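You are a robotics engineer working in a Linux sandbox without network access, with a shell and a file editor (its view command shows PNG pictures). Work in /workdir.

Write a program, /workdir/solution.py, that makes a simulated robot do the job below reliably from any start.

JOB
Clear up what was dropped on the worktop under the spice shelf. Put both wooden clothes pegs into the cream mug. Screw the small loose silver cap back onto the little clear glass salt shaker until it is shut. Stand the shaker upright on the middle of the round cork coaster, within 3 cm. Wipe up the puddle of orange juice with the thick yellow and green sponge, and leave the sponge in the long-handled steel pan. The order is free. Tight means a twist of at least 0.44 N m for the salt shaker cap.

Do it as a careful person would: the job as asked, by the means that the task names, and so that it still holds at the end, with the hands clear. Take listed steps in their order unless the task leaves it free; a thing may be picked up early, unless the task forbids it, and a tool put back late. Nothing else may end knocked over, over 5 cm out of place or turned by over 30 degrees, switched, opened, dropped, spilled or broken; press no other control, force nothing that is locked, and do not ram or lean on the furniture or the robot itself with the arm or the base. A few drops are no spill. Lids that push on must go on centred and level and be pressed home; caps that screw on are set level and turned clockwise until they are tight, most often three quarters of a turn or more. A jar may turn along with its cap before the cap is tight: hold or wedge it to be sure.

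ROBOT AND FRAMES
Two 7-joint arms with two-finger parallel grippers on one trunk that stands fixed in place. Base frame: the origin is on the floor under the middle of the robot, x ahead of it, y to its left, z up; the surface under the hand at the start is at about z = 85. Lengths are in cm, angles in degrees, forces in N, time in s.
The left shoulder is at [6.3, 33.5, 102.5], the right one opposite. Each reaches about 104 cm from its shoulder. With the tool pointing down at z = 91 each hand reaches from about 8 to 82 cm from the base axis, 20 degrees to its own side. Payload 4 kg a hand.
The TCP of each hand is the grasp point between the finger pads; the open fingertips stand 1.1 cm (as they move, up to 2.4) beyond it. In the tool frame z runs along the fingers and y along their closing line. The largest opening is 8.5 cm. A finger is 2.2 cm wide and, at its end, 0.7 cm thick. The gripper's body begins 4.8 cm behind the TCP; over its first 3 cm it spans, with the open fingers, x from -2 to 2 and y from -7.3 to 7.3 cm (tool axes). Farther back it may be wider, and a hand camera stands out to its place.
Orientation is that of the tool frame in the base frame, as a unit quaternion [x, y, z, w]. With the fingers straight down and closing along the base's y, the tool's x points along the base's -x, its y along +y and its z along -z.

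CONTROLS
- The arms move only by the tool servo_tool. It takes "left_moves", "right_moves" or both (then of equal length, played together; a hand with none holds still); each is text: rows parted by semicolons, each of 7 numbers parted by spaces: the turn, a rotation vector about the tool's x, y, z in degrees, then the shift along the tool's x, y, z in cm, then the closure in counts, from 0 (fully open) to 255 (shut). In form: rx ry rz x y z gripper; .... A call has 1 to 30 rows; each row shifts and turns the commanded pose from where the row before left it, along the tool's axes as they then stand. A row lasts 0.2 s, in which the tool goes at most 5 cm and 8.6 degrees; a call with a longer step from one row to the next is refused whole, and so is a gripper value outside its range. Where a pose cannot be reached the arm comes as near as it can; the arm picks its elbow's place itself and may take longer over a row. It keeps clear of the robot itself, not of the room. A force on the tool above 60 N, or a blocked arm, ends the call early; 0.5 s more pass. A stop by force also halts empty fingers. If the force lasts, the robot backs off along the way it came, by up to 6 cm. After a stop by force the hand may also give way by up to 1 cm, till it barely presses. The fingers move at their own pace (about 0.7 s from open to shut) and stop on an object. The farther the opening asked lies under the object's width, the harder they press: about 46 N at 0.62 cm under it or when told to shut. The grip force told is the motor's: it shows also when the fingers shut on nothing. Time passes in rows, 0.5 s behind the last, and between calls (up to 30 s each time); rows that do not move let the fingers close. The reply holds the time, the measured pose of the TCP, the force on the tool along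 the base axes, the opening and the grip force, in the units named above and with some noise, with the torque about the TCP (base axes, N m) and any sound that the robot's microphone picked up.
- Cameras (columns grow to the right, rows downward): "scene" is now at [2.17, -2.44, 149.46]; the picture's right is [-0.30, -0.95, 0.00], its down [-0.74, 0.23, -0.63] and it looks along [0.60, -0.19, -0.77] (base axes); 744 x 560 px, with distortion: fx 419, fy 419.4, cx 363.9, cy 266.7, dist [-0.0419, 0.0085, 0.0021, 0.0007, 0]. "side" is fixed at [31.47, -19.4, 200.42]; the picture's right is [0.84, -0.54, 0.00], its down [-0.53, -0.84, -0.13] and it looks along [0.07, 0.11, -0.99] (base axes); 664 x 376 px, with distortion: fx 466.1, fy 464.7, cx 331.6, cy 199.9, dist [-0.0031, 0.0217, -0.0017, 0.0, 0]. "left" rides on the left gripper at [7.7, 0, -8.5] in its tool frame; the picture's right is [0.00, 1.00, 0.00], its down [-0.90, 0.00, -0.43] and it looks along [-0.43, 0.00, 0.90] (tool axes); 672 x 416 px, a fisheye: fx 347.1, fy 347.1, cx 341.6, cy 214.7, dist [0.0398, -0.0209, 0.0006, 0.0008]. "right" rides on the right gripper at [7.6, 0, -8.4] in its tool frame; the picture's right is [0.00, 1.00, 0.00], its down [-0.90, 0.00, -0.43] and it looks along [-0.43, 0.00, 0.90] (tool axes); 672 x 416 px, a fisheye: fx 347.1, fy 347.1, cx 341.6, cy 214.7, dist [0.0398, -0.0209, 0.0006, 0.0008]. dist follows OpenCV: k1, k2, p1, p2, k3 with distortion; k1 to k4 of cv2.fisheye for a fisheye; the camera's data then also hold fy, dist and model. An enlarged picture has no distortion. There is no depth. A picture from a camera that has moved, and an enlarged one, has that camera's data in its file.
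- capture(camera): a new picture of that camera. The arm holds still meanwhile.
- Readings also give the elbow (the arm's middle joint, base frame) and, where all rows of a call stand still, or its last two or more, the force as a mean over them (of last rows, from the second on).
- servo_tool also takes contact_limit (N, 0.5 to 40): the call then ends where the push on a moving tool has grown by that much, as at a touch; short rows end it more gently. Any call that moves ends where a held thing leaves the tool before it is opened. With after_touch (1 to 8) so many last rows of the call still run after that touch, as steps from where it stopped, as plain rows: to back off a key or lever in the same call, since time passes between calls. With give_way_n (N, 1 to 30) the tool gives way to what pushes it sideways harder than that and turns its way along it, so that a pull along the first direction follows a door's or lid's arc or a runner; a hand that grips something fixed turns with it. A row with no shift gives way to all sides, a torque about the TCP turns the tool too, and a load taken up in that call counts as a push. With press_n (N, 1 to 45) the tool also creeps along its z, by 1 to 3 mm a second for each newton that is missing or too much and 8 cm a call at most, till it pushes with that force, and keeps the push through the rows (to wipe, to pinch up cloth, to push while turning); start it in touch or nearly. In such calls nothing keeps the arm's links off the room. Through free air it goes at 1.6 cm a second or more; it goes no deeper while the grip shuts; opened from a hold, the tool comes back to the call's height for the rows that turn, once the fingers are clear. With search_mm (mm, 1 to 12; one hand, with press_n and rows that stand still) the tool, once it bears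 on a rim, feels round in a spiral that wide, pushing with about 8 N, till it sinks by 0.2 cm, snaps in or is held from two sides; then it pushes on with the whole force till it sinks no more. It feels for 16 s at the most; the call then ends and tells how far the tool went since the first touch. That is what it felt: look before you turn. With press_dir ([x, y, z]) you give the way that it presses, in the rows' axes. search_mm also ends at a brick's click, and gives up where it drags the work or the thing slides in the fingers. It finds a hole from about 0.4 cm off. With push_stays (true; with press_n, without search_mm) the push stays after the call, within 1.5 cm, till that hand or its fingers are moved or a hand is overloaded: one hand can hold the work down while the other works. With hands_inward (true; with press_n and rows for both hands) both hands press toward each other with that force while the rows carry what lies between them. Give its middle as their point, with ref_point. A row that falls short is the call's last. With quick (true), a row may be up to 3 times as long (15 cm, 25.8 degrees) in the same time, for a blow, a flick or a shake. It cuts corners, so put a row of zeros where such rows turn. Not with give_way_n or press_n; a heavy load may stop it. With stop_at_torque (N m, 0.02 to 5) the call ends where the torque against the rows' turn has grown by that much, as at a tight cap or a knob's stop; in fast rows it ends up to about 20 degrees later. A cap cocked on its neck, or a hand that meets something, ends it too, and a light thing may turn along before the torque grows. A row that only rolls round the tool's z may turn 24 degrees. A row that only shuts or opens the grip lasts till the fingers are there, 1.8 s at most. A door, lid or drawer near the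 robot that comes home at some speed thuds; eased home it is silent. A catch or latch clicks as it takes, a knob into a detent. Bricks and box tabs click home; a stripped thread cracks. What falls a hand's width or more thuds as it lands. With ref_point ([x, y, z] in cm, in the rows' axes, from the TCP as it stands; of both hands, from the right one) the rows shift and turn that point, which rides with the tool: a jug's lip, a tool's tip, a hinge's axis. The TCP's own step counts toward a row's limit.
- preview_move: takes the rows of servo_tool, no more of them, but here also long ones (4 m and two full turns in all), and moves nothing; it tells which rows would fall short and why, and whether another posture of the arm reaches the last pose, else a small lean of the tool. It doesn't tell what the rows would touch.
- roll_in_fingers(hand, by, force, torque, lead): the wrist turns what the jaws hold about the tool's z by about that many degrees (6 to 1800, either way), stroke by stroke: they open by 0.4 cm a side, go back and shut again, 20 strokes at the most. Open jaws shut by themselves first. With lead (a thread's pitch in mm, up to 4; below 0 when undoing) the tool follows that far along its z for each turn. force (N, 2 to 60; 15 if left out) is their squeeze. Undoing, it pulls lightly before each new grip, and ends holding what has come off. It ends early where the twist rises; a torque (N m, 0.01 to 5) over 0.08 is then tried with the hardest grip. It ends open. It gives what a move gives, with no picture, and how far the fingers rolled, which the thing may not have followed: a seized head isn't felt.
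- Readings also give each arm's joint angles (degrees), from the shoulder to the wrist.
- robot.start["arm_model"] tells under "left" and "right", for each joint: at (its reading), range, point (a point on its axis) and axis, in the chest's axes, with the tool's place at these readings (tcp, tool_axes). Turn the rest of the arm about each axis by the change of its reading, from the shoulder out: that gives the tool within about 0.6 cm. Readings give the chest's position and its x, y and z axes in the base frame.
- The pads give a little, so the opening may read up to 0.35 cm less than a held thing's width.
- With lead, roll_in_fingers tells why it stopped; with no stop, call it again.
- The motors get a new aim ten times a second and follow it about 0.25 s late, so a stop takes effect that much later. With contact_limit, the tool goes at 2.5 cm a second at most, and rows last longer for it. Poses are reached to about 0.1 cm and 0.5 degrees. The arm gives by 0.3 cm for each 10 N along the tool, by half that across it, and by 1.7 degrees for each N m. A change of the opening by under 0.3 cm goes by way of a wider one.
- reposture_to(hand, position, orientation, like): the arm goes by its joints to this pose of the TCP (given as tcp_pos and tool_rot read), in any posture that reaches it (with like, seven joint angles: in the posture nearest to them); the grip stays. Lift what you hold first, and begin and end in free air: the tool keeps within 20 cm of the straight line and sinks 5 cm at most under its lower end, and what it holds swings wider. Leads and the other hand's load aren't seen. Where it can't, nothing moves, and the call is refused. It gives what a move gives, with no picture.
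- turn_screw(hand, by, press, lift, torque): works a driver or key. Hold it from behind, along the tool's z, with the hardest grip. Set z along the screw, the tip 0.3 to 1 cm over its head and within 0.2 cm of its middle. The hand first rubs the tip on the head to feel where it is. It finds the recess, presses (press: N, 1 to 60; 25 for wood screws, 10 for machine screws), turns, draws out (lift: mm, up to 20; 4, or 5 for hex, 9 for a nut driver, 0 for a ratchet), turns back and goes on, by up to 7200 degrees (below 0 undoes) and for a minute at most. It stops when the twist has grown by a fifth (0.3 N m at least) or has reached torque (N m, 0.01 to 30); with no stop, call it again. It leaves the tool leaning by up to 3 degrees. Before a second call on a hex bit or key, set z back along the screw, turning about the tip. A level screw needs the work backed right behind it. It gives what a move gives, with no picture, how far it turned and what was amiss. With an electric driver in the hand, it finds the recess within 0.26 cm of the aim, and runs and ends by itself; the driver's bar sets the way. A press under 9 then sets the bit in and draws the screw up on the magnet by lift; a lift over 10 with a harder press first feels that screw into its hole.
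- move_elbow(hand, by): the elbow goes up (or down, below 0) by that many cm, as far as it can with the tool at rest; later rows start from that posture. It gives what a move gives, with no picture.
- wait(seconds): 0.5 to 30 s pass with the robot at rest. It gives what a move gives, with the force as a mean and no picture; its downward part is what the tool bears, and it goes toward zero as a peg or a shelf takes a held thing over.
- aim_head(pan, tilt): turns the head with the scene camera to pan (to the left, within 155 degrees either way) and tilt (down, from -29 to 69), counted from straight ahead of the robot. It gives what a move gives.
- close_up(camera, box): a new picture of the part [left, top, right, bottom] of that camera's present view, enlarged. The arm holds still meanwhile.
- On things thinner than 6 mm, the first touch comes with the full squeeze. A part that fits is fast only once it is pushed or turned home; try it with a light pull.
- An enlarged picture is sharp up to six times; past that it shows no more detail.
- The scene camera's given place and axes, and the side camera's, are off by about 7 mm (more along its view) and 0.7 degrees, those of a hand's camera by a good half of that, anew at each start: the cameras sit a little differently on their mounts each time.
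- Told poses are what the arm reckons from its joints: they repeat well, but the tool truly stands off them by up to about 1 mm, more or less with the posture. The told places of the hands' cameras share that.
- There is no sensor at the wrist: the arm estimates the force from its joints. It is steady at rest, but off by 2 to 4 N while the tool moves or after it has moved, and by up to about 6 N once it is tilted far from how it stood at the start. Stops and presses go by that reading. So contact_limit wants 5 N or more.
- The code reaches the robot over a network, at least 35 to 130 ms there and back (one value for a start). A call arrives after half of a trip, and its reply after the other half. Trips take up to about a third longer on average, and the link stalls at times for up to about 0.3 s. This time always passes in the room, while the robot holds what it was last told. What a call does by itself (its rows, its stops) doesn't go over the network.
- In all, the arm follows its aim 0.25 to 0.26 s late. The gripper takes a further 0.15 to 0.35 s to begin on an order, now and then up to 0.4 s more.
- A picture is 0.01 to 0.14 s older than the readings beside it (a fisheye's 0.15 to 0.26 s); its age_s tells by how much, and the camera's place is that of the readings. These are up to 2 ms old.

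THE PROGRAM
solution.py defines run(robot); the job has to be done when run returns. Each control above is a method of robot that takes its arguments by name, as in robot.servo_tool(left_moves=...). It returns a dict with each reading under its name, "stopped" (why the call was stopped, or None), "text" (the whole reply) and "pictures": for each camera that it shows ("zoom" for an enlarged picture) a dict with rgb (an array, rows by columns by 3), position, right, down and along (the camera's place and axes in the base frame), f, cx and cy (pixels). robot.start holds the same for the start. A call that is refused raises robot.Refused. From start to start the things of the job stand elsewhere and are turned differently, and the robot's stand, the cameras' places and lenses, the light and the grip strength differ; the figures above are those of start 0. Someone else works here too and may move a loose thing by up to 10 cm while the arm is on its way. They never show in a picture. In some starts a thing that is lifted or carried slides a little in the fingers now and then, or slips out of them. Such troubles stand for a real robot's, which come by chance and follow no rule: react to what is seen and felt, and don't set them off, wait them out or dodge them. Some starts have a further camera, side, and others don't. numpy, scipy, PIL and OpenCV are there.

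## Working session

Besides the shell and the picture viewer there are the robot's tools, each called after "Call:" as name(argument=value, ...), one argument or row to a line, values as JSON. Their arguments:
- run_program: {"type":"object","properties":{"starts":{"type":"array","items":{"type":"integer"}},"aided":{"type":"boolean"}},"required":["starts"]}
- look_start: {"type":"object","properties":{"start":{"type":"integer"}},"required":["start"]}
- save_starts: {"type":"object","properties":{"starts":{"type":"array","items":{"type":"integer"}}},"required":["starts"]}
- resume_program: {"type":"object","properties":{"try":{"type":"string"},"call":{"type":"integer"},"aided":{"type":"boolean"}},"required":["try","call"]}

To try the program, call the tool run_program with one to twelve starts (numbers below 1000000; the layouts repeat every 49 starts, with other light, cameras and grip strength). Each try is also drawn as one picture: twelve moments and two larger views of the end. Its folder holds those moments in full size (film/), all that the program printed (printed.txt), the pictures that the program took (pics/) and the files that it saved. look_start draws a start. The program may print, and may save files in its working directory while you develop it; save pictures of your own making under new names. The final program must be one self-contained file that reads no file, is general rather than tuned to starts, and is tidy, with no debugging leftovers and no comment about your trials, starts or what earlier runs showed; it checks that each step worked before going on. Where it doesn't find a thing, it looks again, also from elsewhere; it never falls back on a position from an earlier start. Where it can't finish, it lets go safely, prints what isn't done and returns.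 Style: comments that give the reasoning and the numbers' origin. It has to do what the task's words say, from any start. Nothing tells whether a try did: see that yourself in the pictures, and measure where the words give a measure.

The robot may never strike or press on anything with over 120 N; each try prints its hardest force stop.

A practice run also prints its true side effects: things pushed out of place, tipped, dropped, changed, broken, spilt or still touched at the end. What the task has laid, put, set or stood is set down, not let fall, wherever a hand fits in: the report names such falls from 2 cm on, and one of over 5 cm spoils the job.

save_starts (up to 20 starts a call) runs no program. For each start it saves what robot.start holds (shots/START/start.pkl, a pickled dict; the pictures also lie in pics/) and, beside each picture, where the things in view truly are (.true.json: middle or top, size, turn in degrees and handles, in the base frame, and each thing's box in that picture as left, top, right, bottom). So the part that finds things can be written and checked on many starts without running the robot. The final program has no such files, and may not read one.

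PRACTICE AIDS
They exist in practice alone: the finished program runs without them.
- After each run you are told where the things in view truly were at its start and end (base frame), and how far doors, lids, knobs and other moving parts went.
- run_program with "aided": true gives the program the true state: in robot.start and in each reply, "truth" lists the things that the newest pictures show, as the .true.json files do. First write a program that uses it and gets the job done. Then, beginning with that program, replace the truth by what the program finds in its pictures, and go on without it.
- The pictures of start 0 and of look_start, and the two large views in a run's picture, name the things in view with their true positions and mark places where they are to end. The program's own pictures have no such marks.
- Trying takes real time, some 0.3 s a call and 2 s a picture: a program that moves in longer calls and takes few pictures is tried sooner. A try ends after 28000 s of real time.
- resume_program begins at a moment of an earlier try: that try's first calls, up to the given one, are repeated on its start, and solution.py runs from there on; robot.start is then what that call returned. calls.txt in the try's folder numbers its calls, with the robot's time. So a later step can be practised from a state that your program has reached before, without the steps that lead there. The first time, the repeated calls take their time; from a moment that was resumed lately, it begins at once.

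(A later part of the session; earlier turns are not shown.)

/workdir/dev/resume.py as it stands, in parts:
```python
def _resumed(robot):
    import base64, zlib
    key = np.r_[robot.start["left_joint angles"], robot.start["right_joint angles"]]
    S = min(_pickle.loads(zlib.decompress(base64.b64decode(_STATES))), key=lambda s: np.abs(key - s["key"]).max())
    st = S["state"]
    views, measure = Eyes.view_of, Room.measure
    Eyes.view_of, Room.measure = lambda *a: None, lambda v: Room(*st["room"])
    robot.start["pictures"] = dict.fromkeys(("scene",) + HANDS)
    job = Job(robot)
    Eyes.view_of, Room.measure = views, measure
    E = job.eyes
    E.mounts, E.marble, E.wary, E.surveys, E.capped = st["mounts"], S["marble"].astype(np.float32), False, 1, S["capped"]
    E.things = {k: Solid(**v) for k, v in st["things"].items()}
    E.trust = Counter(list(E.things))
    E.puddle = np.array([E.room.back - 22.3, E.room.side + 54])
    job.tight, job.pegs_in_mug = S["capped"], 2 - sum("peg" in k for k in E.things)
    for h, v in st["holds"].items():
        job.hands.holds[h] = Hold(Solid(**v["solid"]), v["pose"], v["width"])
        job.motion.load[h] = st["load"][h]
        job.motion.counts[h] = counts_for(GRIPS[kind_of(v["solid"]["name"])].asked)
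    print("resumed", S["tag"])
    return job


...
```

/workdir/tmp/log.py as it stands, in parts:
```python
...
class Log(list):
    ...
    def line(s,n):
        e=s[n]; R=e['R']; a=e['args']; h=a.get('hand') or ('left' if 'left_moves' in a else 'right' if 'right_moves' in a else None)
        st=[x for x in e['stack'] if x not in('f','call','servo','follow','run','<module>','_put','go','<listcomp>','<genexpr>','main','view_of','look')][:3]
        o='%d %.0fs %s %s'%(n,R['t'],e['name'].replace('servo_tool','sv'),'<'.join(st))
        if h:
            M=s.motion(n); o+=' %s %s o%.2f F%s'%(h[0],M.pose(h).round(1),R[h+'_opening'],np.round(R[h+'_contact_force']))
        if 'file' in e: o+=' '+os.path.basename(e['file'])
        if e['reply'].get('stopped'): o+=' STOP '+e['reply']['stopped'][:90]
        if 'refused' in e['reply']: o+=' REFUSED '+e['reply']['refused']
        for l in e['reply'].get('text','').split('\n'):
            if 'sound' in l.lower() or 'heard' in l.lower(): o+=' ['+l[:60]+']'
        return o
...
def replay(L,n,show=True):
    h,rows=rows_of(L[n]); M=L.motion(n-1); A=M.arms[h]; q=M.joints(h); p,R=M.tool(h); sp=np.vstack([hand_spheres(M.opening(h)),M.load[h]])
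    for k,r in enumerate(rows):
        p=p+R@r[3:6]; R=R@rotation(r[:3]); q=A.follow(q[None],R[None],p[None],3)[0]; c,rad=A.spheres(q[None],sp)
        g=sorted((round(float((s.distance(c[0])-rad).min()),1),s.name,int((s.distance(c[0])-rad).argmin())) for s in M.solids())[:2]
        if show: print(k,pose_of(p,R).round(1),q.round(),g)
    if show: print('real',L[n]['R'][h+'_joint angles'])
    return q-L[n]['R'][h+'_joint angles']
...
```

Call:
run_program(
  starts=[116,77,123,20],
  aided=true,
)

```text
start 116: the program ran to its end; ended at 85 s after 51 calls; force stops 0; side effects: sponge was laid on the spill, not wiped over it; picture: runs/053_start116/film.png
truly, at the start (base frame, cm): clothes peg middle [48.7, -4.0, 85.5], turned 55.0 degrees; mug middle [62.0, 16.6, 89.7], turned 67.0 degrees; clothes peg middle [32.5, -13.3, 85.5], turned -80.0 degrees; salt shaker middle [31.4, -3.9, 88.9], turned -29.0 degrees; coaster top [29.3, -53.9, 85.6], turned 63.0 degrees; sponge middle [29.0, -31.7, 86.6]; milk pan middle [65.0, -45.8, 89.9], turned -162.0 degrees; salt shaker cap middle [39.0, 1.3, 85.7], turned -90.0 degrees; scouring pad middle [37.0, 14.3, 85.5], turned -2.0 degrees; clothes peg leg middle [48.6, -3.1, 85.5], turned to -0.0 degrees (shut 0.0, open 11.0); clothes peg leg middle [33.2, -13.9, 85.5], turned to -0.0 degrees (shut 0.0, open 11.0); lid middle [77.5, 10.0, 111.7], turned -90.0 degrees; spice bottle middle [69.7, 13.0, 139.0], turned -92.0 degrees; spice jar middle [68.7, -21.0, 137.2], turned -90.0 degrees; spice bottle middle [69.7, -2.0, 139.0], turned -74.0 degrees; spice bottle middle [70.9, 5.5, 139.0], turned -83.0 degrees
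truly, at the end (base frame, cm): clothes peg middle [48.7, -4.0, 85.5], turned 55.0 degrees; mug middle [62.0, 16.6, 89.7], turned 67.0 degrees; clothes peg middle [32.5, -13.3, 85.5], turned -80.0 degrees; salt shaker middle [31.4, -3.9, 88.9], turned -29.0 degrees; coaster top [29.3, -53.9, 85.6], turned 63.0 degrees; sponge middle [29.0, -31.7, 86.6]; milk pan middle [65.0, -45.8, 89.9], turned -162.0 degrees; tap spout middle [70.0, 56.3, 112.2], turned to 0.0 degrees (shut 0.0, open 60.0); coaster middle [29.3, -53.9, 85.3], turned 63.0 degrees; clothes peg leg middle [33.2, -13.9, 85.5], turned to -0.0 degrees (shut 0.0, open 11.0); spice jar middle [69.7, -30.0, 137.2], turned -50.0 degrees; spice jar middle [68.7, -21.0, 137.2], turned -90.0 degrees; scouring pad middle [37.0, 14.3, 85.5], turned -2.0 degrees; lid middle [77.5, -22.7, 105.1], turned -90.0 degrees; jar lid middle [69.7, -30.0, 141.4], turned -50.0 degrees; spice bottle middle [69.7, 28.0, 139.0], turned -110.0 degrees
truly, parts that move: clothes peg leg turns from 0 (shut) to 11 (open) degrees: -0 at the start, -0 to -0 on the way, -0 at the end; clothes peg leg turns from 0 (shut) to 11 (open) degrees: -0 at the start, -0 to -0 on the way, -0 at the end; tap spout turns from 0 (shut) to 60 (open) degrees: 0 at the start, 0 to 0 on the way, 0 at the end; clothes peg leg turns from 0 (shut) to 11 (open) degrees: -0 at the start, -0 to -0 on the way, -0 at the end; tap lever turns from 0 (shut) to 40 (open) degrees: 0 at the start, 0 to 0 on the way, 0 at the end; sink unit cupboard drawer slides from 0 (shut) to 475 (open) mm: 0 at the start, 0 to 0 on the way, 0 at the end
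right [ 31. -20. 115.] 1.3 [31.54 -4.15]
right [ 27.  -7. 115.] 1.01 [31.53 -3.96]
[52] misses {} {'carton': [77.2, -22.8], 'bottle': [77.6, 9.9], 'pad': [37.1, 14.2], 'coaster': [29.4, -54.0], 'sponge': [29.1, -31.8], 'mug': [61.4, 14.9], 'pan': [72.4, -43.9], 'cap': [39.0, 1.2], 'peg 1': [32.7, -13.5], 'peg 2': [48.5, -3.9], 'shaker': [31.5, -4.1]}

start 77: the program ran to its end; ended at 76 s after 46 calls; force stops 0; side effects: sponge was laid on the spill, not wiped over it; picture: runs/053_start77/film.png
truly, at the start (base frame, cm): clothes peg middle [41.9, -11.4, 85.5], turned 131.0 degrees; mug middle [63.2, 21.1, 89.7], turned 0.0 degrees; clothes peg middle [36.6, 2.1, 85.5], turned 3.0 degrees; salt shaker middle [25.6, 6.2, 88.9], turned 133.0 degrees; coaster top [37.1, -40.7, 85.6], turned 78.0 degrees; sponge middle [30.1, -26.4, 86.6]; milk pan middle [59.2, -21.1, 89.9], turned -85.0 degrees; salt shaker cap middle [39.0, 7.3, 85.7], turned -90.0 degrees; scouring pad middle [37.0, 20.3, 85.5], turned -2.0 degrees; clothes peg leg middle [37.3, 2.7, 85.5], turned to -0.0 degrees (shut 0.0, open 11.0); lid middle [77.5, 15.0, 111.7], turned -90.0 degrees; spice bottle middle [69.7, 18.0, 139.0], turned -92.0 degrees; spice bottle middle [70.9, 10.5, 139.0], turned -83.0 degrees; spice bottle middle [69.7, 3.0, 139.0], turned -74.0 degrees; sunflower oil bottle middle [77.5, 15.0, 98.6], turned -90.0 degrees; clothes peg leg middle [40.9, -11.2, 85.5], turned to -0.0 degrees (shut 0.0, open 11.0)
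truly, at the end (base frame, cm): clothes peg middle [41.9, -11.4, 85.5], turned 131.0 degrees; mug middle [63.2, 21.1, 89.7], turned 0.0 degrees; clothes peg middle [36.6, 2.1, 85.5], turned 3.0 degrees; salt shaker middle [25.6, 6.2, 88.9], turned 133.0 degrees; coaster top [37.1, -40.7, 85.6], turned 78.0 degrees; sponge middle [30.1, -26.4, 86.6]; milk pan middle [59.2, -21.1, 89.9], turned -85.0 degrees; coaster middle [37.1, -40.7, 85.3], turned 78.0 degrees; tap spout middle [70.0, 61.3, 112.2], turned to 0.0 degrees (shut 0.0, open 60.0); scouring pad middle [37.0, 20.3, 85.5], turned -2.0 degrees; clothes peg leg middle [40.9, -11.2, 85.5], turned to -0.0 degrees (shut 0.0, open 11.0); spice bottle middle [69.7, 33.0, 139.0], turned -110.0 degrees; spice jar middle [69.7, -25.0, 137.2], turned -50.0 degrees; tea tin middle [71.7, -39.0, 139.6], turned -82.0 degrees; jar lid middle [69.7, -25.0, 141.4], turned -50.0 degrees; spice jar middle [68.7, -16.0, 137.2], turned -90.0 degrees
truly, parts that move: clothes peg leg turns from 0 (shut) to 11 (open) degrees: -0 at the start, -0 to -0 on the way, -0 at the end; clothes peg leg turns from 0 (shut) to 11 (open) degrees: -0 at the start, -0 to -0 on the way, -0 at the end; tap spout turns from 0 (shut) to 60 (open) degrees: 0 at the start, 0 to 0 on the way, 0 at the end; clothes peg leg turns from 0 (shut) to 11 (open) degrees: -0 at the start, -0 to -0 on the way, -0 at the end; tap lever turns from 0 (shut) to 40 (open) degrees: 0 at the start, 0 to 0 on the way, 0 at the end; sink unit cupboard drawer slides from 0 (shut) to 475 (open) mm: 0 at the start, 0 to 0 on the way, 0 at the end
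left [ 26.  22. 114.] 2.46 [25.6  6.2]
[47] misses {} {'carton': [77.1, -16.7], 'bottle': [77.6, 15.0], 'pad': [37.1, 20.3], 'coaster': [37.2, -40.6], 'sponge': [30.2, -26.4], 'mug': [61.5, 21.1], 'pan': [58.9, -13.6], 'cap': [39.0, 7.3], 'peg 1': [36.8, 2.3], 'peg 2': [41.6, -11.4], 'shaker': [25.6, 6.2]}

start 123: the program ran to its end; ended at 76 s after 53 calls; force stops 0; side effects: sponge was laid on the spill, not wiped over it; picture: runs/053_start123/film.png
truly, at the start (base frame, cm): clothes peg middle [59.8, 0.2, 85.5], turned 62.0 degrees; mug middle [80.2, 22.8, 89.7], turned -26.0 degrees; clothes peg middle [49.7, -29.2, 85.5], turned 178.0 degrees; salt shaker middle [61.9, -14.5, 88.9], turned -106.0 degrees; coaster top [47.6, -37.6, 85.6], turned -175.0 degrees; sponge middle [43.7, -3.6, 86.6]; milk pan middle [75.0, -44.3, 89.9], turned -71.0 degrees; salt shaker cap middle [45.8, 5.0, 85.7], turned -90.0 degrees; scouring pad middle [43.8, 18.0, 85.5], turned -2.0 degrees; clothes peg leg middle [59.6, 1.1, 85.5], turned to -0.0 degrees (shut 0.0, open 11.0); clothes peg leg middle [49.0, -29.8, 85.5], turned to -0.0 degrees (shut 0.0, open 11.0); coaster middle [47.6, -37.6, 85.3], turned -175.0 degrees
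truly, at the end (base frame, cm): clothes peg middle [59.8, 0.2, 85.5], turned 62.0 degrees; mug middle [80.2, 22.8, 89.7], turned -26.0 degrees; clothes peg middle [49.7, -29.2, 85.5], turned 178.0 degrees; salt shaker middle [61.9, -14.5, 88.9], turned -106.0 degrees; coaster top [47.6, -37.6, 85.6], turned -175.0 degrees; sponge middle [43.7, -3.6, 86.6]; milk pan middle [75.0, -44.3, 89.9], turned -71.0 degrees; coaster middle [47.6, -37.6, 85.3], turned -175.0 degrees; clothes peg leg middle [49.0, -29.8, 85.5], turned to -0.0 degrees (shut 0.0, open 11.0); scouring pad middle [43.8, 18.0, 85.5], turned -2.0 degrees; tap spout middle [85.0, 56.3, 112.2], turned to 0.0 degrees (shut 0.0, open 60.0)
truly, parts that move: clothes peg leg turns from 0 (shut) to 11 (open) degrees: -0 at the start, -0 to -0 on the way, -0 at the end; clothes peg leg turns from 0 (shut) to 11 (open) degrees: -0 at the start, -0 to -0 on the way, -0 at the end; clothes peg leg turns from 0 (shut) to 11 (open) degrees: -0 at the start, -0 to -0 on the way, -0 at the end; tap spout turns from 0 (shut) to 60 (open) degrees: 0 at the start, 0 to 0 on the way, 0 at the end; sink unit cupboard drawer slides from 0 (shut) to 475 (open) mm: 0 at the start, 0 to 0 on the way, 0 at the end
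right [ 45. -14. 114.] 1.41 [ 61.88 -14.44]
[54] misses {} {'carton': [84.0, -18.9], 'bottle': [92.6, 10.1], 'pad': [44.0, 18.0], 'coaster': [47.7, -37.5], 'sponge': [43.7, -3.6], 'mug': [78.7, 23.6], 'pan': [72.9, -37.1], 'cap': [45.8, 5.0], 'peg 1': [59.6, 0.4], 'peg 2': [49.7, -29.2], 'shaker': [61.9, -14.4]}

start 20: the program ran to its end; ended at 90 s after 62 calls; force stops 0; side effects: sponge was laid on the spill, not wiped over it; picture: runs/053_start20/film.png
truly, at the start (base frame, cm): clothes peg middle [60.9, 12.6, 85.5], turned 1.0 degrees; mug middle [48.7, 28.5, 89.7], turned -126.0 degrees; clothes peg middle [40.5, 1.1, 85.5], turned 40.0 degrees; salt shaker middle [51.2, 9.7, 88.9], turned 95.0 degrees; coaster top [30.7, -40.8, 85.6], turned 49.0 degrees; sponge middle [33.1, -10.2, 86.6]; milk pan middle [61.8, -30.3, 89.9], turned -101.0 degrees; salt shaker cap middle [34.4, 15.0, 85.7], turned -90.0 degrees; lid middle [72.9, -9.0, 105.1], turned -90.0 degrees; scouring pad middle [32.4, 28.0, 85.5], turned -2.0 degrees; clothes peg leg middle [40.7, 2.1, 85.5], turned to -0.0 degrees (shut 0.0, open 11.0); spice jar middle [68.7, -11.0, 137.2], turned -90.0 degrees; spice jar middle [69.7, -20.0, 137.2], turned -50.0 degrees; long life milk carton middle [72.9, -9.0, 95.1], turned -90.0 degrees; clothes peg leg middle [61.6, 13.2, 85.5], turned to -0.0 degrees (shut 0.0, open 11.0); lid middle [77.5, 20.0, 111.7], turned -90.0 degrees
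truly, at the end (base frame, cm): clothes peg middle [60.9, 12.6, 85.5], turned 1.0 degrees; mug middle [48.7, 28.5, 89.7], turned -126.0 degrees; clothes peg middle [40.5, 1.1, 85.5], turned 40.0 degrees; salt shaker middle [51.2, 9.7, 88.9], turned 95.0 degrees; coaster top [30.7, -40.8, 85.6], turned 49.0 degrees; sponge middle [33.1, -10.2, 86.6]; milk pan middle [61.8, -30.3, 89.9], turned -101.0 degrees; coaster middle [30.7, -40.8, 85.3], turned 49.0 degrees; scouring pad middle [32.4, 28.0, 85.5], turned -2.0 degrees; tap spout middle [70.0, 66.3, 112.2], turned to 0.0 degrees (shut 0.0, open 60.0); spice bottle middle [69.7, 38.0, 139.0], turned -110.0 degrees; salt shaker cap middle [34.4, 15.0, 85.7], turned -90.0 degrees; spice bottle middle [70.9, 30.5, 139.0], turned -101.0 degrees; lid middle [77.5, 20.0, 111.7], turned -90.0 degrees; spice bottle middle [69.7, 23.0, 139.0], turned -92.0 degrees; tap lever middle [77.8, 60.3, 92.2], turned to 0.0 degrees (shut 0.0, open 40.0)
truly, parts that move: clothes peg leg turns from 0 (shut) to 11 (open) degrees: -0 at the start, -0 to -0 on the way, -0 at the end; clothes peg leg turns from 0 (shut) to 11 (open) degrees: -0 at the start, -0 to -0 on the way, -0 at the end; clothes peg leg turns from 0 (shut) to 11 (open) degrees: -0 at the start, -0 to -0 on the way, -0 at the end; tap spout turns from 0 (shut) to 60 (open) degrees: 0 at the start, 0 to 0 on the way, 0 at the end; sink unit cupboard drawer slides from 0 (shut) to 475 (open) mm: 0 at the start, 0 to 0 on the way, 0 at the end; tap lever turns from 0 (shut) to 40 (open) degrees: 0 at the start, 0 to 0 on the way, 0 at the end
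left [ 37.   2. 114.] 0.57 [51.16  9.76]
left [ 31.  29. 114.] 0.16 [30.72 15.63]
[63] Trouble: the right hand was stopped: the arm fell short.
```

```bash
cd /workdir/tmp; export OMP_NUM_THREADS=1; python3 log.py 053_start20 36 64 | cut -c1-260; python3 - <<'E'
from log import *
L=Log('053_start20'); n=len(L)-1
for k in (n-1,n):
    if L[k]['name']=='servo_tool':
        print(k,L[k]['reply']['text'][:900]); print(L[k-1]['R']['right_joint angles']); replay(L,k)
E
```

```text
36 45s sv trace<travel<lookouts l [ 38.8   7.5 108.   -0.1  -0.    0.2] o8.52 F[ 2. -1. -1.]
37 45s capture lookouts<survey<_look_over 042_left.png
38 48s sv trace<travel<park l [ 43.   43.  111.9  -0.1  -0.1   9.6] o8.52 F[ 1. -1. -0.]
39 48s close_up zoom<scan_for_shaker<find_glass 045_zoom.png
40 48s close_up zoom<scan_for_shaker<find_glass 047_zoom.png
41 48s close_up zoom<scan_for_shaker<find_glass 048_zoom.png
42 69s sv trace<travel<look_at l [ 37.1   1.5 102.9  34.5  20.2  30.1] o8.52 F[ 1. -1. -2.]
43 69s capture look_at<inspect<confirm_shaker 050_left.png
44 69s close_up zoom<seek<_logged 051_zoom.png
45 72s sv trace<travel<park l [ 43.   43.  112.1  -0.1  -0.1  10.1] o8.52 F[ 1. -2. -1.]
46 74s sv trace<travel<park r [ 41.  -31.5 113.   -0.3  -0.    0. ] o8.52 F[-1.  0. -0.]
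47 78s sv trace<travel<look_at l [ 31.   29.6 102.9   0.2 -39.8 -90. ] o8.52 F[ 1.  0. -1.]
48 78s capture look_at<inspect<confirm_shaker 057_left.png
49 78s close_up zoom<seek<_logged 058_zoom.png
50 82s sv trace<travel<park l [ 43.1  43.  112.    0.   -0.3   9.8] o8.52 F[ 1. -2.  1.]
51 83s sv trace<travel<park r [ 41.  -31.5 112.9   0.1   0.   -0. ] o8.52 F[ 0.  1. -0.]
52 84s sv trace<travel<lookouts r [ 39.  -29.5 108.    0.   -0.1  -0. ] o8.52 F[-0.  0.  0.]
53 84s capture lookouts<find_glass<survey 063_right.png
54 84s close_up zoom<scan_for_shaker<find_glass 064_zoom.png
55 84s close_up zoom<scan_for_shaker<find_glass 065_zoom.png
56 84s close_up zoom<scan_for_shaker<find_glass 066_zoom.png
57 84s close_up zoom<scan_for_shaker<find_glass 067_zoom.png
58 84s close_up zoom<scan_for_shaker<find_glass 068_zoom.png
59 84s close_up zoom<scan_for_shaker<find_glass 069_zoom.png
60 84s close_up zoom<scan_for_shaker<find_glass 070_zoom.png
61 89s sv trace<travel<look_at r [ 15.9 -29.7 104.9  34.6 -19.7 -30. ] o8.52 F[ 1. -3. -1.]
62 90s sv trace<trace<travel r [ 15.9 -29.7 104.9  34.6 -19.5 -29.9] o8.52 F[ 2. -3. -1.]
61 t: 89.4
left_tcp_pos: [43.05, 42.98, 111.97]
left_tool_rot: [0.996, 0.085, 0.0, 0.003]
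left_contact_force: [0.0, -1.5, -0.2]
left_wrist_torque: [0.23, 0.01, 0.08]
left_opening: 8.52
left_gripper_force: 0.1
left_joint angles: [-7.4, 9.4, 10.0, 82.6, -1.9, 88.2, 7.5]
left_elbow: [12.9, 34.4, 144.01]
right_tcp_pos: [15.91, -29.66, 104.91]
right_tool_rot: [0.908, -0.243, 0.329, 0.086]
right_contact_force: [1.4, -2.8, -0.6]
right_wrist_torque: [0.44, 0.16, 0.2]
right_opening: 8.52
right_gripper_force: 0.1
right_joint angles: [-5.7, -60.1, -33.0, 133.4, 0.9, 73.7, -49.6]
right_elbow: [-30.6, -29.99, 123.09]
right hand out of reach, approached as far as the arm can: row 11 (row 11: the arm would meet the robot's body; short by 1.9 cm and 0.0 degrees)
right joints allow a turn about the tool's z of: [0.0, -90.0]
chest position: [-0.0, -0.0, 102.48]
chest axes: [[1.0, 0.0, 0.0], [0.0, 1.0, 0.0], 
[-3.5, 3.4, -10.1, 96.8, 0.7, 79.8, -6.6]
0 [ 36.1 -29.5 108.    4.3  -2.6  -3.8] [ -2.  -3. -11. 104.   3.  76. -13.] [(9.1, 'wall', 54), (16.6, 'trunk', 54)]
1 [ 33.2 -29.5 108.    8.7  -5.1  -7.5] [ -2. -10. -13. 110.   5.  73. -20.] [(9.2, 'wall', 54), (16.4, 'trunk', 54)]
2 [ 30.4 -29.6 108.   13.   -7.6 -11.3] [ -1. -17. -16. 115.   6.  71. -27.] [(9.3, 'wall', 54), (15.3, 'trunk', 56)]
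3 [ 27.5 -29.6 108.   17.3 -10.1 -15. ] [ -2. -25. -19. 120.   7.  70. -34.] [(9.5, 'wall', 54), (13.2, 'trunk', 57)]
4 [ 24.6 -29.6 108.   21.7 -12.5 -18.8] [ -3. -32. -23. 123.   7.  70. -39.] [(10.0, 'wall', 54), (10.7, 'trunk', 58)]
5 [ 21.7 -29.6 108.   26.  -15.  -22.5] [ -3. -40. -26. 126.   6.  71. -44.] [(7.6, 'trunk', 59), (10.6, 'wall', 54)]
6 [ 18.8 -29.6 108.   30.3 -17.5 -26.3] [ -4. -49. -29. 128.   5.  74. -47.] [(5.2, 'trunk', 59), (10.7, 'wall', 48)]
7 [ 15.9 -29.6 108.   34.6 -20.  -30. ] [ -4. -58. -31. 128.   4.  78. -51.] [(3.9, 'trunk', 59), (10.7, 'wall', 48)]
8 [ 15.9 -29.6 108.   34.6 -20.  -30. ] [ -4. -58. -31. 128.   4.  78. -51.] [(3.9, 'trunk', 59), (10.7, 'wall', 48)]
9 [ 15.9 -29.6 105.5  34.6 -20.  -30. ] [ -4. -59. -34. 132.   2.  75. -52.] [(3.9, 'trunk', 59), (10.8, 'wall', 48)]
10 [ 15.9 -29.6 103.   34.6 -20.  -30. ] [ -5. -60. -36. 136.   0.  71. -52.] [(3.9, 'trunk', 59), (10.8, 'wall', 48)]
11 [ 15.9 -29.6 103.   34.6 -20.  -30. ] [ -5. -60. -36. 136.   0.  71. -52.] [(3.9, 'trunk', 59), (10.8, 'wall', 48)]
real [-5.7, -60.1, -33.0, 133.4, 0.9, 73.7, -49.6]
62 t: 90.2
left_tcp_pos: [43.05, 42.98, 111.97]
left_tool_rot: [0.996, 0.085, 0.0, 0.003]
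left_contact_force: [0.5, -1.6, -0.2]
left_wrist_torque: [0.21, 0.02, 0.06]
left_opening: 8.52
left_gripper_force: 0.1
left_joint angles: [-7.4, 9.4, 10.0, 82.6, -1.9, 88.2, 7.5]
left_elbow: [12.9, 34.4, 144.01]
right_tcp_pos: [15.92, -29.66, 104.89]
right_tool_rot: [0.909, -0.243, 0.329, 0.085]
right_contact_force: [1.5, -3.0, -0.7]
right_wrist_torque: [0.47, 0.18, 0.16]
right_opening: 8.52
right_gripper_force: 0.1
right_joint angles: [-5.6, -60.1, -32.9, 133.4, 0.9, 73.7, -49.5]
right_elbow: [-30.49, -30.1, 123.17]
right hand out of reach, approached as far as the arm can: row 1 (row 1: the arm would meet the robot's body; short by 1.9 cm and 0.0 degrees)
right joints allow a turn about the tool's z of: [0.0, -90.0]
chest position: [-0.0, -0.0, 102.48]
chest axes: [[1.0, 0.0, 0.0], [0.0, 1.0, 0.0], [
[-5.7, -60.1, -33.0, 133.4, 0.9, 73.7, -49.6]
0 [ 15.9 -29.6 103.   34.6 -20.  -30. ] [ -6. -61. -35. 136.  -1.  71. -50.] [(3.9, 'trunk', 59), (11.0, 'wall', 48)]
real [-5.6, -60.1, -32.9, 133.4, 0.9, 73.7, -49.5]
```

```bash
cd /workdir; ls; wc -l src/*; cat build.sh
```

```text
build.sh
dev
old
pics
runs
shots
solution.py
solution_049.py
solution_052.py
src
src_031
src_035
src_047
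src_050
start0
tmp
    12 src/00_head.py
    86 src/10_geometry.py
   158 src/20_arm.py
   162 src/30_view.py
    56 src/40_room.py
    77 src/45_calibrate.py
   310 src/50_motion.py
   214 src/60_things.py
   129 src/65_glass.py
   379 src/70_eyes.py
   332 src/80_hands.py
   437 src/85_job.py
  2352 total
#!/bin/sh
cd /workdir && cat src/[0-9]*.py > solution.py
if [ "$1" = dev ]; then cat dev/spy.py >> solution.py; fi
python3 -c "import ast;ast.parse(open('solution.py').read())" && wc solution.py
```

```bash
cd /workdir; cat src/70_eyes.py
```

```text
# ---------------------------------------------------------------------------
# Keeping track of the things
# ---------------------------------------------------------------------------

# The least score that counts as seen: about half way between the thing's own and
# the best that marble, shadows and the other things reach.
LEAST_SCORE = {"carton": 0.48, "bottle": 0.6, "pad": 0.4, "coaster": 0.4, "sponge": 0.4, "mug": 0.62,
               "pan": 0.27, "cap": 0.38, "peg": 0.26, "shaker": 0.2}
STILL_THERE = 0.6   # the share of that score which is enough where a thing is known to have been
BEYOND_DOUBT = 1.4  # the share for one view of the glass; the rim of the cork coaster reaches 1.1
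MOVED = 11.0        # someone may move a thing by 10 cm
MOST_MISSES = 3     # surveys look from three sets of places; a fourth would see nothing new
PAN_FLOOR = TABLE + 0.6


class Lost(Trouble):
    """A thing has been looked for from everywhere, in vain."""


class Eyes:
    """Takes the pictures, and knows where the room, the things and the juice are."""

    def __init__(self, motion):
        self.motion = motion
        self.mounts, self.marble, self.scene = {}, None, None
        self.things = {}               # what stands free, by name
        self.missing = {}              # where the things that have got lost were last
        self.misses = Counter()        # how many surveys in a row have not shown a kind of thing
        self.trust = Counter()         # the weight of each thing's place; a survey gives 1
        self.juice = np.zeros((0, 2))  # the wet places
        self.puddle = None             # where the juice was first seen
        self.capped = False            # whether the cap sits on the shaker
        self.wary = True               # whether unknown things may stand anywhere
        self.surveys = 0
        self.first_views = [self.view_of(camera, motion.robot.start["pictures"][camera])
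                            for camera in ("scene",) + HANDS]
        self.room = Room.measure(self.first_views)
        motion.solids = self.solids

    def solids(self):
        solids = self.room.solids() + [part for solid in self.things.values() for part in with_handle(solid)]
        if self.wary:  # nothing is taller than the mug, but for the groceries along the wall
            solids.append(block("anything", (self.room.front, self.room.back), (-200, 200), (0, TABLE + 10.5)))
        if self.wary or not self.has_found(*TALL):
            solids.append(block("groceries", (self.room.back - 13, self.room.back), (-200, 200), (0, TABLE + 28)))
        return solids

    def has_found(self, *names):
        return all(name in self.things for name in names)

    def thing(self, name):
        if name not in self.things:
            raise (Lost if self.misses[name] >= MOST_MISSES else Trouble)(f"the {name} has not been found")
        return self.things[name]

    def wet_patch(self):
        """A list with the rectangle round the juice, if there is any."""
        if not len(self.juice):
            return []
        return [block("juice", *(np.percentile(self.juice, (0, 100), axis=0).T), (0, TABLE))]

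    def free_places(self, solid):
        """Places on the open worktop with 3 cm of room round a thing, near and roomy ones first."""
        room = self.room
        places = Grid((room.front + 10, room.back - 32), (room.side + 25, room.side + 72), 5).xy.reshape(-1, 2)
        others = [part for other in self.things.values() if other.name != solid.name for part in with_handle(other)]
        spare = np.min([other.beside(places) for other in others + self.wet_patch() + room.solids()[:2]], 0)
        spare -= np.hypot(*solid.half) + solid.radius
        order = np.argsort(np.linalg.norm(places - solid.xy, axis=1) - 2 * np.minimum(spare, 7))
        return list(places[order][spare[order] > 3])

    # -- pictures ----------------------------------------------------------

    def view_of(self, camera, picture):
        view = View(camera, picture, np.vstack([self.motion.body(hand) for hand in HANDS]) + [0, 0, 0, 0.4])
        if self.mounts:
            view.mount(self.mounts[camera])
            view.balance(self.room.grid(0.5), self.marble)
        return view

    def look(self, camera):
        return self.view_of(camera, self.motion.call("capture", camera=camera)["pictures"][camera])

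    def zoom(self, view, point, half_width):
        """An enlarged picture round a point, from a camera that still stands as in the view."""
        size = np.array(view.rgb.shape[1::-1])
        half = size * min(half_width * view.sharpness(point) / size[0], 0.5)
        centre = np.clip(view.project(point), half, size - half)
        reply = self.motion.call("close_up", camera=view.camera, box=np.r_[centre - half, centre + half].astype(int).tolist())
        return self.view_of(view.camera, reply["pictures"]["zoom"])

    def park(self, hand):
        """Takes a hand up and aside, out of the other's way and the head's view."""
        rest = make_pose([43, 43], 112, 10) if hand == "left" else make_pose([41, max(-36, self.room.side + 18)], 113, 0)
        self.motion.straighten(hand)
        if not self.motion.travel(hand, [rest, shifted(rest, x=-8), shifted(rest, x=-8, z=6, yaw=30)], np.arange(3) * 3):
            return False
        self.motion.straighten(hand)
        return True

    def lookouts(self):
        """Takes each hand over its half of the worktop and yields its views.  Under
        the shelf it has to lean.  Each survey looks from a little elsewhere."""
        aside = (0, 5, -4)[self.surveys % 3]
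        for hand, lanes in (("right", (20, 44)), ("left", (78, 56))):
            for lane, order in zip(lanes, (1, -1)):
                for depth, lean in ((17, 0), (23, 20), (30, 40))[::order]:
                    poses = [make_pose([self.room.front + depth - back, self.room.side + lane + aside],
                                       108 + back / 2, 0, lean) for back in (0, 3, 6, 9, 12)]
                    if self.motion.travel(hand, poses, np.arange(5) * 3):
                        yield self.look(hand)
            self.park(hand)

    def look_at(self, xy, earlier):
        """A view of a place by the nearer hand that gets there, from another side than
        the earlier views.  It is slanted if it can be, for from above the glass shows no sides."""
        sides = np.array([bearing(xy - view.position[:2]) for view in earlier])
        options = [(make_pose(xy - (3 + lean / 3) * heading(yaw), 103, yaw, lean), abs(yaw) / 60 + (40 - lean) / 3)
                   for yaw in range(-120, 121, 30) for lean in (20, 40) if (np.abs(wrap(sides - yaw)) > 45).all()]
        for hand in HANDS if xy[1] > 0 else HANDS[::-1]:
            if self.motion.travel(hand, *map(np.array, zip(*options))):
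                return self.look(hand)
        return None

    # -- looking everything over -------------------------------------------

    def survey(self):
        """Finds all things anew, with both hands empty."""
        for hand in HANDS:
            self.park(hand)
        self.wary = True
        if not self.mounts:
            sight = np.r_[self.room.front + 24, self.room.side + 45, TABLE] - self.first_views[0].position
            self.motion.call("aim_head", pan=bearing(sight), tilt=bearing([np.hypot(*sight[:2]), -sight[2]]))
        self.scene = self.look("scene")
        views = [self.zoom(self.scene, [self.room.front + depth, self.room.side + lane, TABLE + 2], 26)
                 for depth in (10, 27, 46) for lane in (22, 62)]
        views += list(self.lookouts())
        if not self.mounts:
            self.learn_cameras(views)
        before, self.things = {**self.missing, **self.things}, {}
        for name in list(SHAPES)[:-2] + ["peg 1", "peg 2"]:
            self.find(name, views, before)
            if name == "pan":
                self.find_juice(views)
        if not (self.capped and self.find_shut_shaker(views, before)):
            self.find_glass(before)
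        self.missing = {name: solid for name, solid in before.items() if name not in self.things and kind_of(name) != "peg"}
        self.misses = Counter({kind: self.misses[kind] + 1 for kind in set(SHAPES) - set(map(kind_of, self.things))})
        self.trust = Counter(list(self.things))
        self.wary, self.surveys = False, self.surveys + 1

    def learn_cameras(self, views):
        """The start's hand pictures are turned the other way round, which helps to
        tell a camera's shift from its turn."""
        self.mounts = calibrate(views + [self.scene] + self.first_views[1:], self.room)
        self.room = Room.measure(views)
        grid = self.room.grid(0.5)
        for view in views:
            view.balance(grid)
        self.marble = consensus(views, grid, TABLE)
        for view in views:
            view.balance(grid, self.marble)

    def lookalikes(self, name):
        """What could be mistaken for a thing.  Carton and bottle also colour
        the part of the map that lies behind them."""
        if name in TALL:
            return []
        known = [block("drawers", (-100, self.room.front - 1), (-200, 200), (0, 200))] + self.room.solids()[:2]
        if name in ("pad", "coaster", "mug", "pan"):
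            return known
        for solid in self.things.values():
            if solid.name in TALL:
                known.append(replace(solid, xy=solid.xy + [10, 0], half=np.add(solid.half, [10, 1])))
            elif name not in (solid.name, "sponge"):
                known += with_handle(solid) if name == "shaker" else [solid]
        if name == "shaker":
            return [solid for solid in known if solid.top > TABLE + 1.1]
        if kind_of(name) == "peg":  # the other peg's side and shadow reach beyond its outline
            known = [replace(solid, radius=0.7) if kind_of(solid.name) == "peg" else solid for solid in known]
            known += self.wet_patch()
        return known

    def convincing(self, merit, solid, before):
        """A fainter find will do at a place where such a thing was, unless another find accounts for that."""
        def close(one, other):
            return kind_of(one.name) == kind_of(other.name) and np.linalg.norm(one.xy - other.xy) < 1.5

        again = solid and any(close(old, solid) and not any(close(old, new) for new in self.things.values())
                              for old in before.values())
        return merit >= (STILL_THERE if again else 1)

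    def find(self, name, views, before):
        """Takes the best place on the worktop, or the old one if that is nearly as good."""
        known = self.lookalikes(name)
        score, solid = search(name, views, self.room.grid(0.2), known)
        if solid:
            score, solid = search_near(solid, views, 0.8, known)
        if name in before and name in RIMS:
            again = search_near(before[name], views, 0.8, known)
            score, solid = again if again[0] > 0.8 * score else (score, solid)
        if not self.convincing(score / LEAST_SCORE[kind_of(name)], solid, before) or (name == "cap" and self.capped):
            return
        if name in HANDLES:
            solid.yaw = handle_bearing(solid, views)[1]
        self.things[name] = solid
        if name == "pan" and self.sponge_in_pan():
            self.things["sponge"] = self.things["sponge"].at(self.things["sponge"].xy, PAN_FLOOR)

    def sponge_in_pan(self):
        sponge, pan = self.things.get("sponge"), self.things.get("pan")
        return bool(sponge and pan and np.linalg.norm(sponge.xy - pan.xy) < 4)

    def find_juice(self, views):
        """At first the largest wet patch; after that all that is wet round it."""
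        grid = self.room.grid(0.2) if self.puddle is None else Grid.around(self.puddle, 11, 0.15)
        wet = wet_cells(views, grid, self.lookalikes("juice"))
        if self.puddle is None:
            labels, _ = ndimage.label(wet)
            sizes = np.bincount(labels.ravel(), wet.ravel()) * grid.step ** 2
            if sizes.max() > 4:
                self.puddle = grid.xy[labels == np.argmax(sizes)].mean(0)
                self.find_juice(views)
        else:
            self.juice = grid.xy[wet]

    def find_shut_shaker(self, views, before):
        """With its cap on, the shaker is found by the cap, on the worktop or the coaster.
        Against the pale wall that is faint, and a hand has to look from nearby."""
        candidates = [SHUT.at(before["shaker"].xy, before["shaker"].bottom)] if "shaker" in before else []
        for foot in (TABLE, SHAPES["coaster"].top):
            raised = foot - TABLE + SHUT.top - SHAPES["cap"].top
            _, cap = search("cap", views, self.room.grid(0.2), self.lookalikes("shaker"), height=raised)
            candidates += [SHUT.at(cap.xy, foot)] if cap else []
        merit, shaker = max([self.seek(solid, views, 0.8) for solid in candidates] + [(0, None)], key=lambda pair: pair[0])
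        if merit >= 1:
            self.things["shaker"] = shaker
        return merit >= 1 or self.confirm_shaker(candidates)

    def find_glass(self, before):
        """The head looks first, then the hands.  A shaker that got lost may have fallen over."""
        last, shapes = before.get("shaker"), [SHUT if self.capped else SHAPES["shaker"]]
        if self.surveys and (self.capped or last is None or "shaker" in self.missing or lying(last)):
            shapes.append(LYING)
        hint = last or self.things.get("cap")
        for view in itertools.chain([self.scene], self.lookouts() if self.misses["shaker"] < MOST_MISSES else ()):
            candidates = self.scan_for_shaker(view, shapes, hint.xy if hint else np.zeros(2))[:2 + len(shapes)]
            if self.confirm_shaker([solid for _, solid in candidates]):
                return

    def scan_for_shaker(self, view, shapes, hint, reach=200.0):
        """Candidates (score, solid) from enlarged parts of a view, the best first.
        The parts nearest to a hint are taken first, and a clear find ends the scan."""
        spots = hint + np.array(list(itertools.product(12.0 * np.arange(-6, 7), 17.0 * np.arange(-6, 7))))
        spots = spots[(np.abs(spots - hint).max(1) < reach + 7)
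                      & (block("", (self.room.front, self.room.back), (self.room.side, self.room.side + 90), (0, 1)).beside(spots) < 4)]
        found = []
        for xy in sorted(spots, key=lambda xy: np.linalg.norm(xy - hint)):
            point = np.r_[xy, TABLE + 4]
            # The head sees the whole worktop about equally well; a hand takes only what is near it.
            if (view.camera == "scene" or view.sharpness(point) > 9) and view.sample(point[None, None])[1].all():
                zoom = self.zoom(view, point, 12)
                found += [shaker_near(solid.at(xy, TABLE), zoom, 10.5, self.lookalikes("shaker"), self.capped) for solid in shapes]
                if max(score for score, _ in found) > 0.3:
                    break
        return sorted((pair for pair in found if pair[0] > 0.12), key=lambda pair: -pair[0])

    def confirm_shaker(self, candidates):
        """A hand looks at each candidate from nearby, until one is beyond doubt, and the best counts.
        From one side, a standing and a lying shaker look much alike, so then all are looked at."""
        best, mats = 0.0, [self.things[name] for name in FLAT if name in self.things]
        for candidate in candidates:
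            foot = max([TABLE] + [mat.top for mat in mats if mat.beside(candidate.xy) < 0])
            merit, shaker = self.inspect(candidate.at(candidate.xy, foot))
            if merit > best:
                best, self.things["shaker"] = merit, shaker
            if best > BEYOND_DOUBT and not any(map(lying, candidates)):
                break
        return best > 0

    def inspect(self, candidate):
        """(merit, shaker), or (0, None).  A grainy camera shows the glass no better than chance
        edges of cork or marble fit its outline, but those don't agree on a place from two sides."""
        views, faint = [], []
        while len(views) < (3 if faint else 1):
            view = self.look_at(candidate.xy, views)
            if view is None:
                return next((pair for pair in faint if pair[0] >= 1 and len(views) == 1), (0, None))
            views.append(view)
            merit, shaker = self.seek(candidate, [view], 2.5)
            for hand in HANDS:
                self.park(hand)
            if merit < STILL_THERE:
                continue
            agreeing = [pair for pair in faint if np.linalg.norm(pair[1].xy - shaker.xy) < (1.0 if lying(shaker) else 0.7)]
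            if merit > BEYOND_DOUBT or agreeing:
                return max(agreeing + [(merit, shaker)], key=lambda pair: pair[0])
            faint.append((merit, shaker))
        return 0, None

    # -- looking again -----------------------------------------------------

    def seek(self, solid, views, reach):
        """Looks for a thing near its place: (merit, solid); a merit of 1 or more is a find."""
        kind, known = kind_of(solid.name), self.lookalikes(solid.name)
        if kind == "shaker" and self.capped and not lying(solid):
            score, cap = search_near(SHAPES["cap"].at(solid.xy, solid.top - 1.3), views, reach, known)
            return score / LEAST_SCORE["cap"], cap and solid.at(cap.xy, solid.bottom)
        if kind == "shaker" and reach > 3:
            score, found = (self.scan_for_shaker(views[0], [solid], solid.xy, reach) or [(0, None)])[0]
            return self.seek(found, views, 2.5) if score > LEAST_SCORE[kind] else (0, None)
        if kind == "shaker":
            zoom = self.zoom(views[0], np.r_[solid.xy, (solid.bottom + solid.top) / 2], 12 if views[0].camera == "scene" else 8)
            score, found = shaker_near(solid, zoom, reach, known, self.capped)
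        else:
            score, found = search_near(solid, views, reach, known)
        if found and kind in HANDLES:
            clear, angle = handle_bearing(found, views) if reach > 3 else (0, 0)
            found.yaw = angle if clear > 0.2 else solid.yaw
        return score / LEAST_SCORE[kind], found

    def worth(self, view, solid):
        """What a view tells of a thing's place, from 0 to 1: little if it is far or
        grazing, and nothing if half of the thing is hidden."""
        if solid.name in TALL and view.camera != "scene":
            return 0.0
        top = np.r_[solid.xy, solid.top]
        shown = in_sight(view, solid, [other for other in self.things.values() if other.name != solid.name])
        steep = (view.position - top)[2] / np.linalg.norm(view.position - top)
        return float(ramp(shown, 0.5, 1.0) ** 2 * ramp(steep, 0.3, 0.8) * ramp(view.sharpness(top), 2, 20))

    def track(self, name, views, needed=False):
        """Whether a thing is still there or nearby; None if its place is hidden.  Each
        look at a thing that is needed next improves its place, by what the view is worth."""
        solid, best, clear = self.things[name], 0.0, False
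        for worth, view in sorted(((self.worth(view, solid), view) for view in views), key=lambda pair: -pair[0]):
            merit, found = self.seek(solid, [view], 1.5)
            if merit >= 1 and np.linalg.norm(found.xy - solid.xy) < 1.3:  # short of the search's border
                weight = worth * needed
                self.trust[name] += weight
                if weight > 0.5 * self.trust[name]:
                    solid.yaw = found.yaw
                solid.xy = solid.xy + (found.xy - solid.xy) * weight / max(self.trust[name], 1e-6)
                return True
            best, clear = max(best, merit), clear or (worth > 0 and found is not None)
        # With a hand over its rim, the mug's foot would pass for a rim nearer to the camera.
        if name == "mug" and max(foot_score(solid, view) for view in views) > 0.68:
            return True
        for view in views if clear or needed else ():
            merit, found = self.seek(solid, [view], MOVED)
            if merit > max(1.15, best + 0.4) and self.worth(view, found) > 0:
                distance = np.linalg.norm(found.xy - solid.xy)
                if distance > (3.0 if self.trust[name] > 0.5 else 0.0):
                    print(f"The {name} is {distance:.0f} cm from where it was.")
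                    self.things[name], self.trust[name] = found, self.worth(view, found)
                return True
        return best >= STILL_THERE if clear else None

    def check(self, hand=None, target=None):
        """Looks whether a hand's target and the tall things round it, or all tall things, still
        stand where they did; low ones are in nobody's way.  True if the target has been moved."""
        self.scene = self.look("scene")
        views = [self.look(hand), self.scene] if hand else [self.scene]
        before = target and self.things[target].xy
        for name, solid in sorted(self.things.items(), key=lambda item: item[0] != target):
            if name != target and (solid.top < TABLE + 2 or (hand and solid.beside(self.motion.pose(hand)) > 25)):
                continue
            if self.track(name, views, name == target) is False and name == target:
                raise Trouble(f"the {name} is not where it was")
        return bool(target) and np.linalg.norm(self.things[target].xy - before) > 1.5

    def has_left(self, name, hand):
        """Whether a thing is seen at a new place.  The hand may hide it at the old one."""
        before = self.things[name].xy
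        self.track(name, [self.look(hand), self.look("scene")], True)
        return np.linalg.norm(self.things[name].xy - before) > 1.5
```

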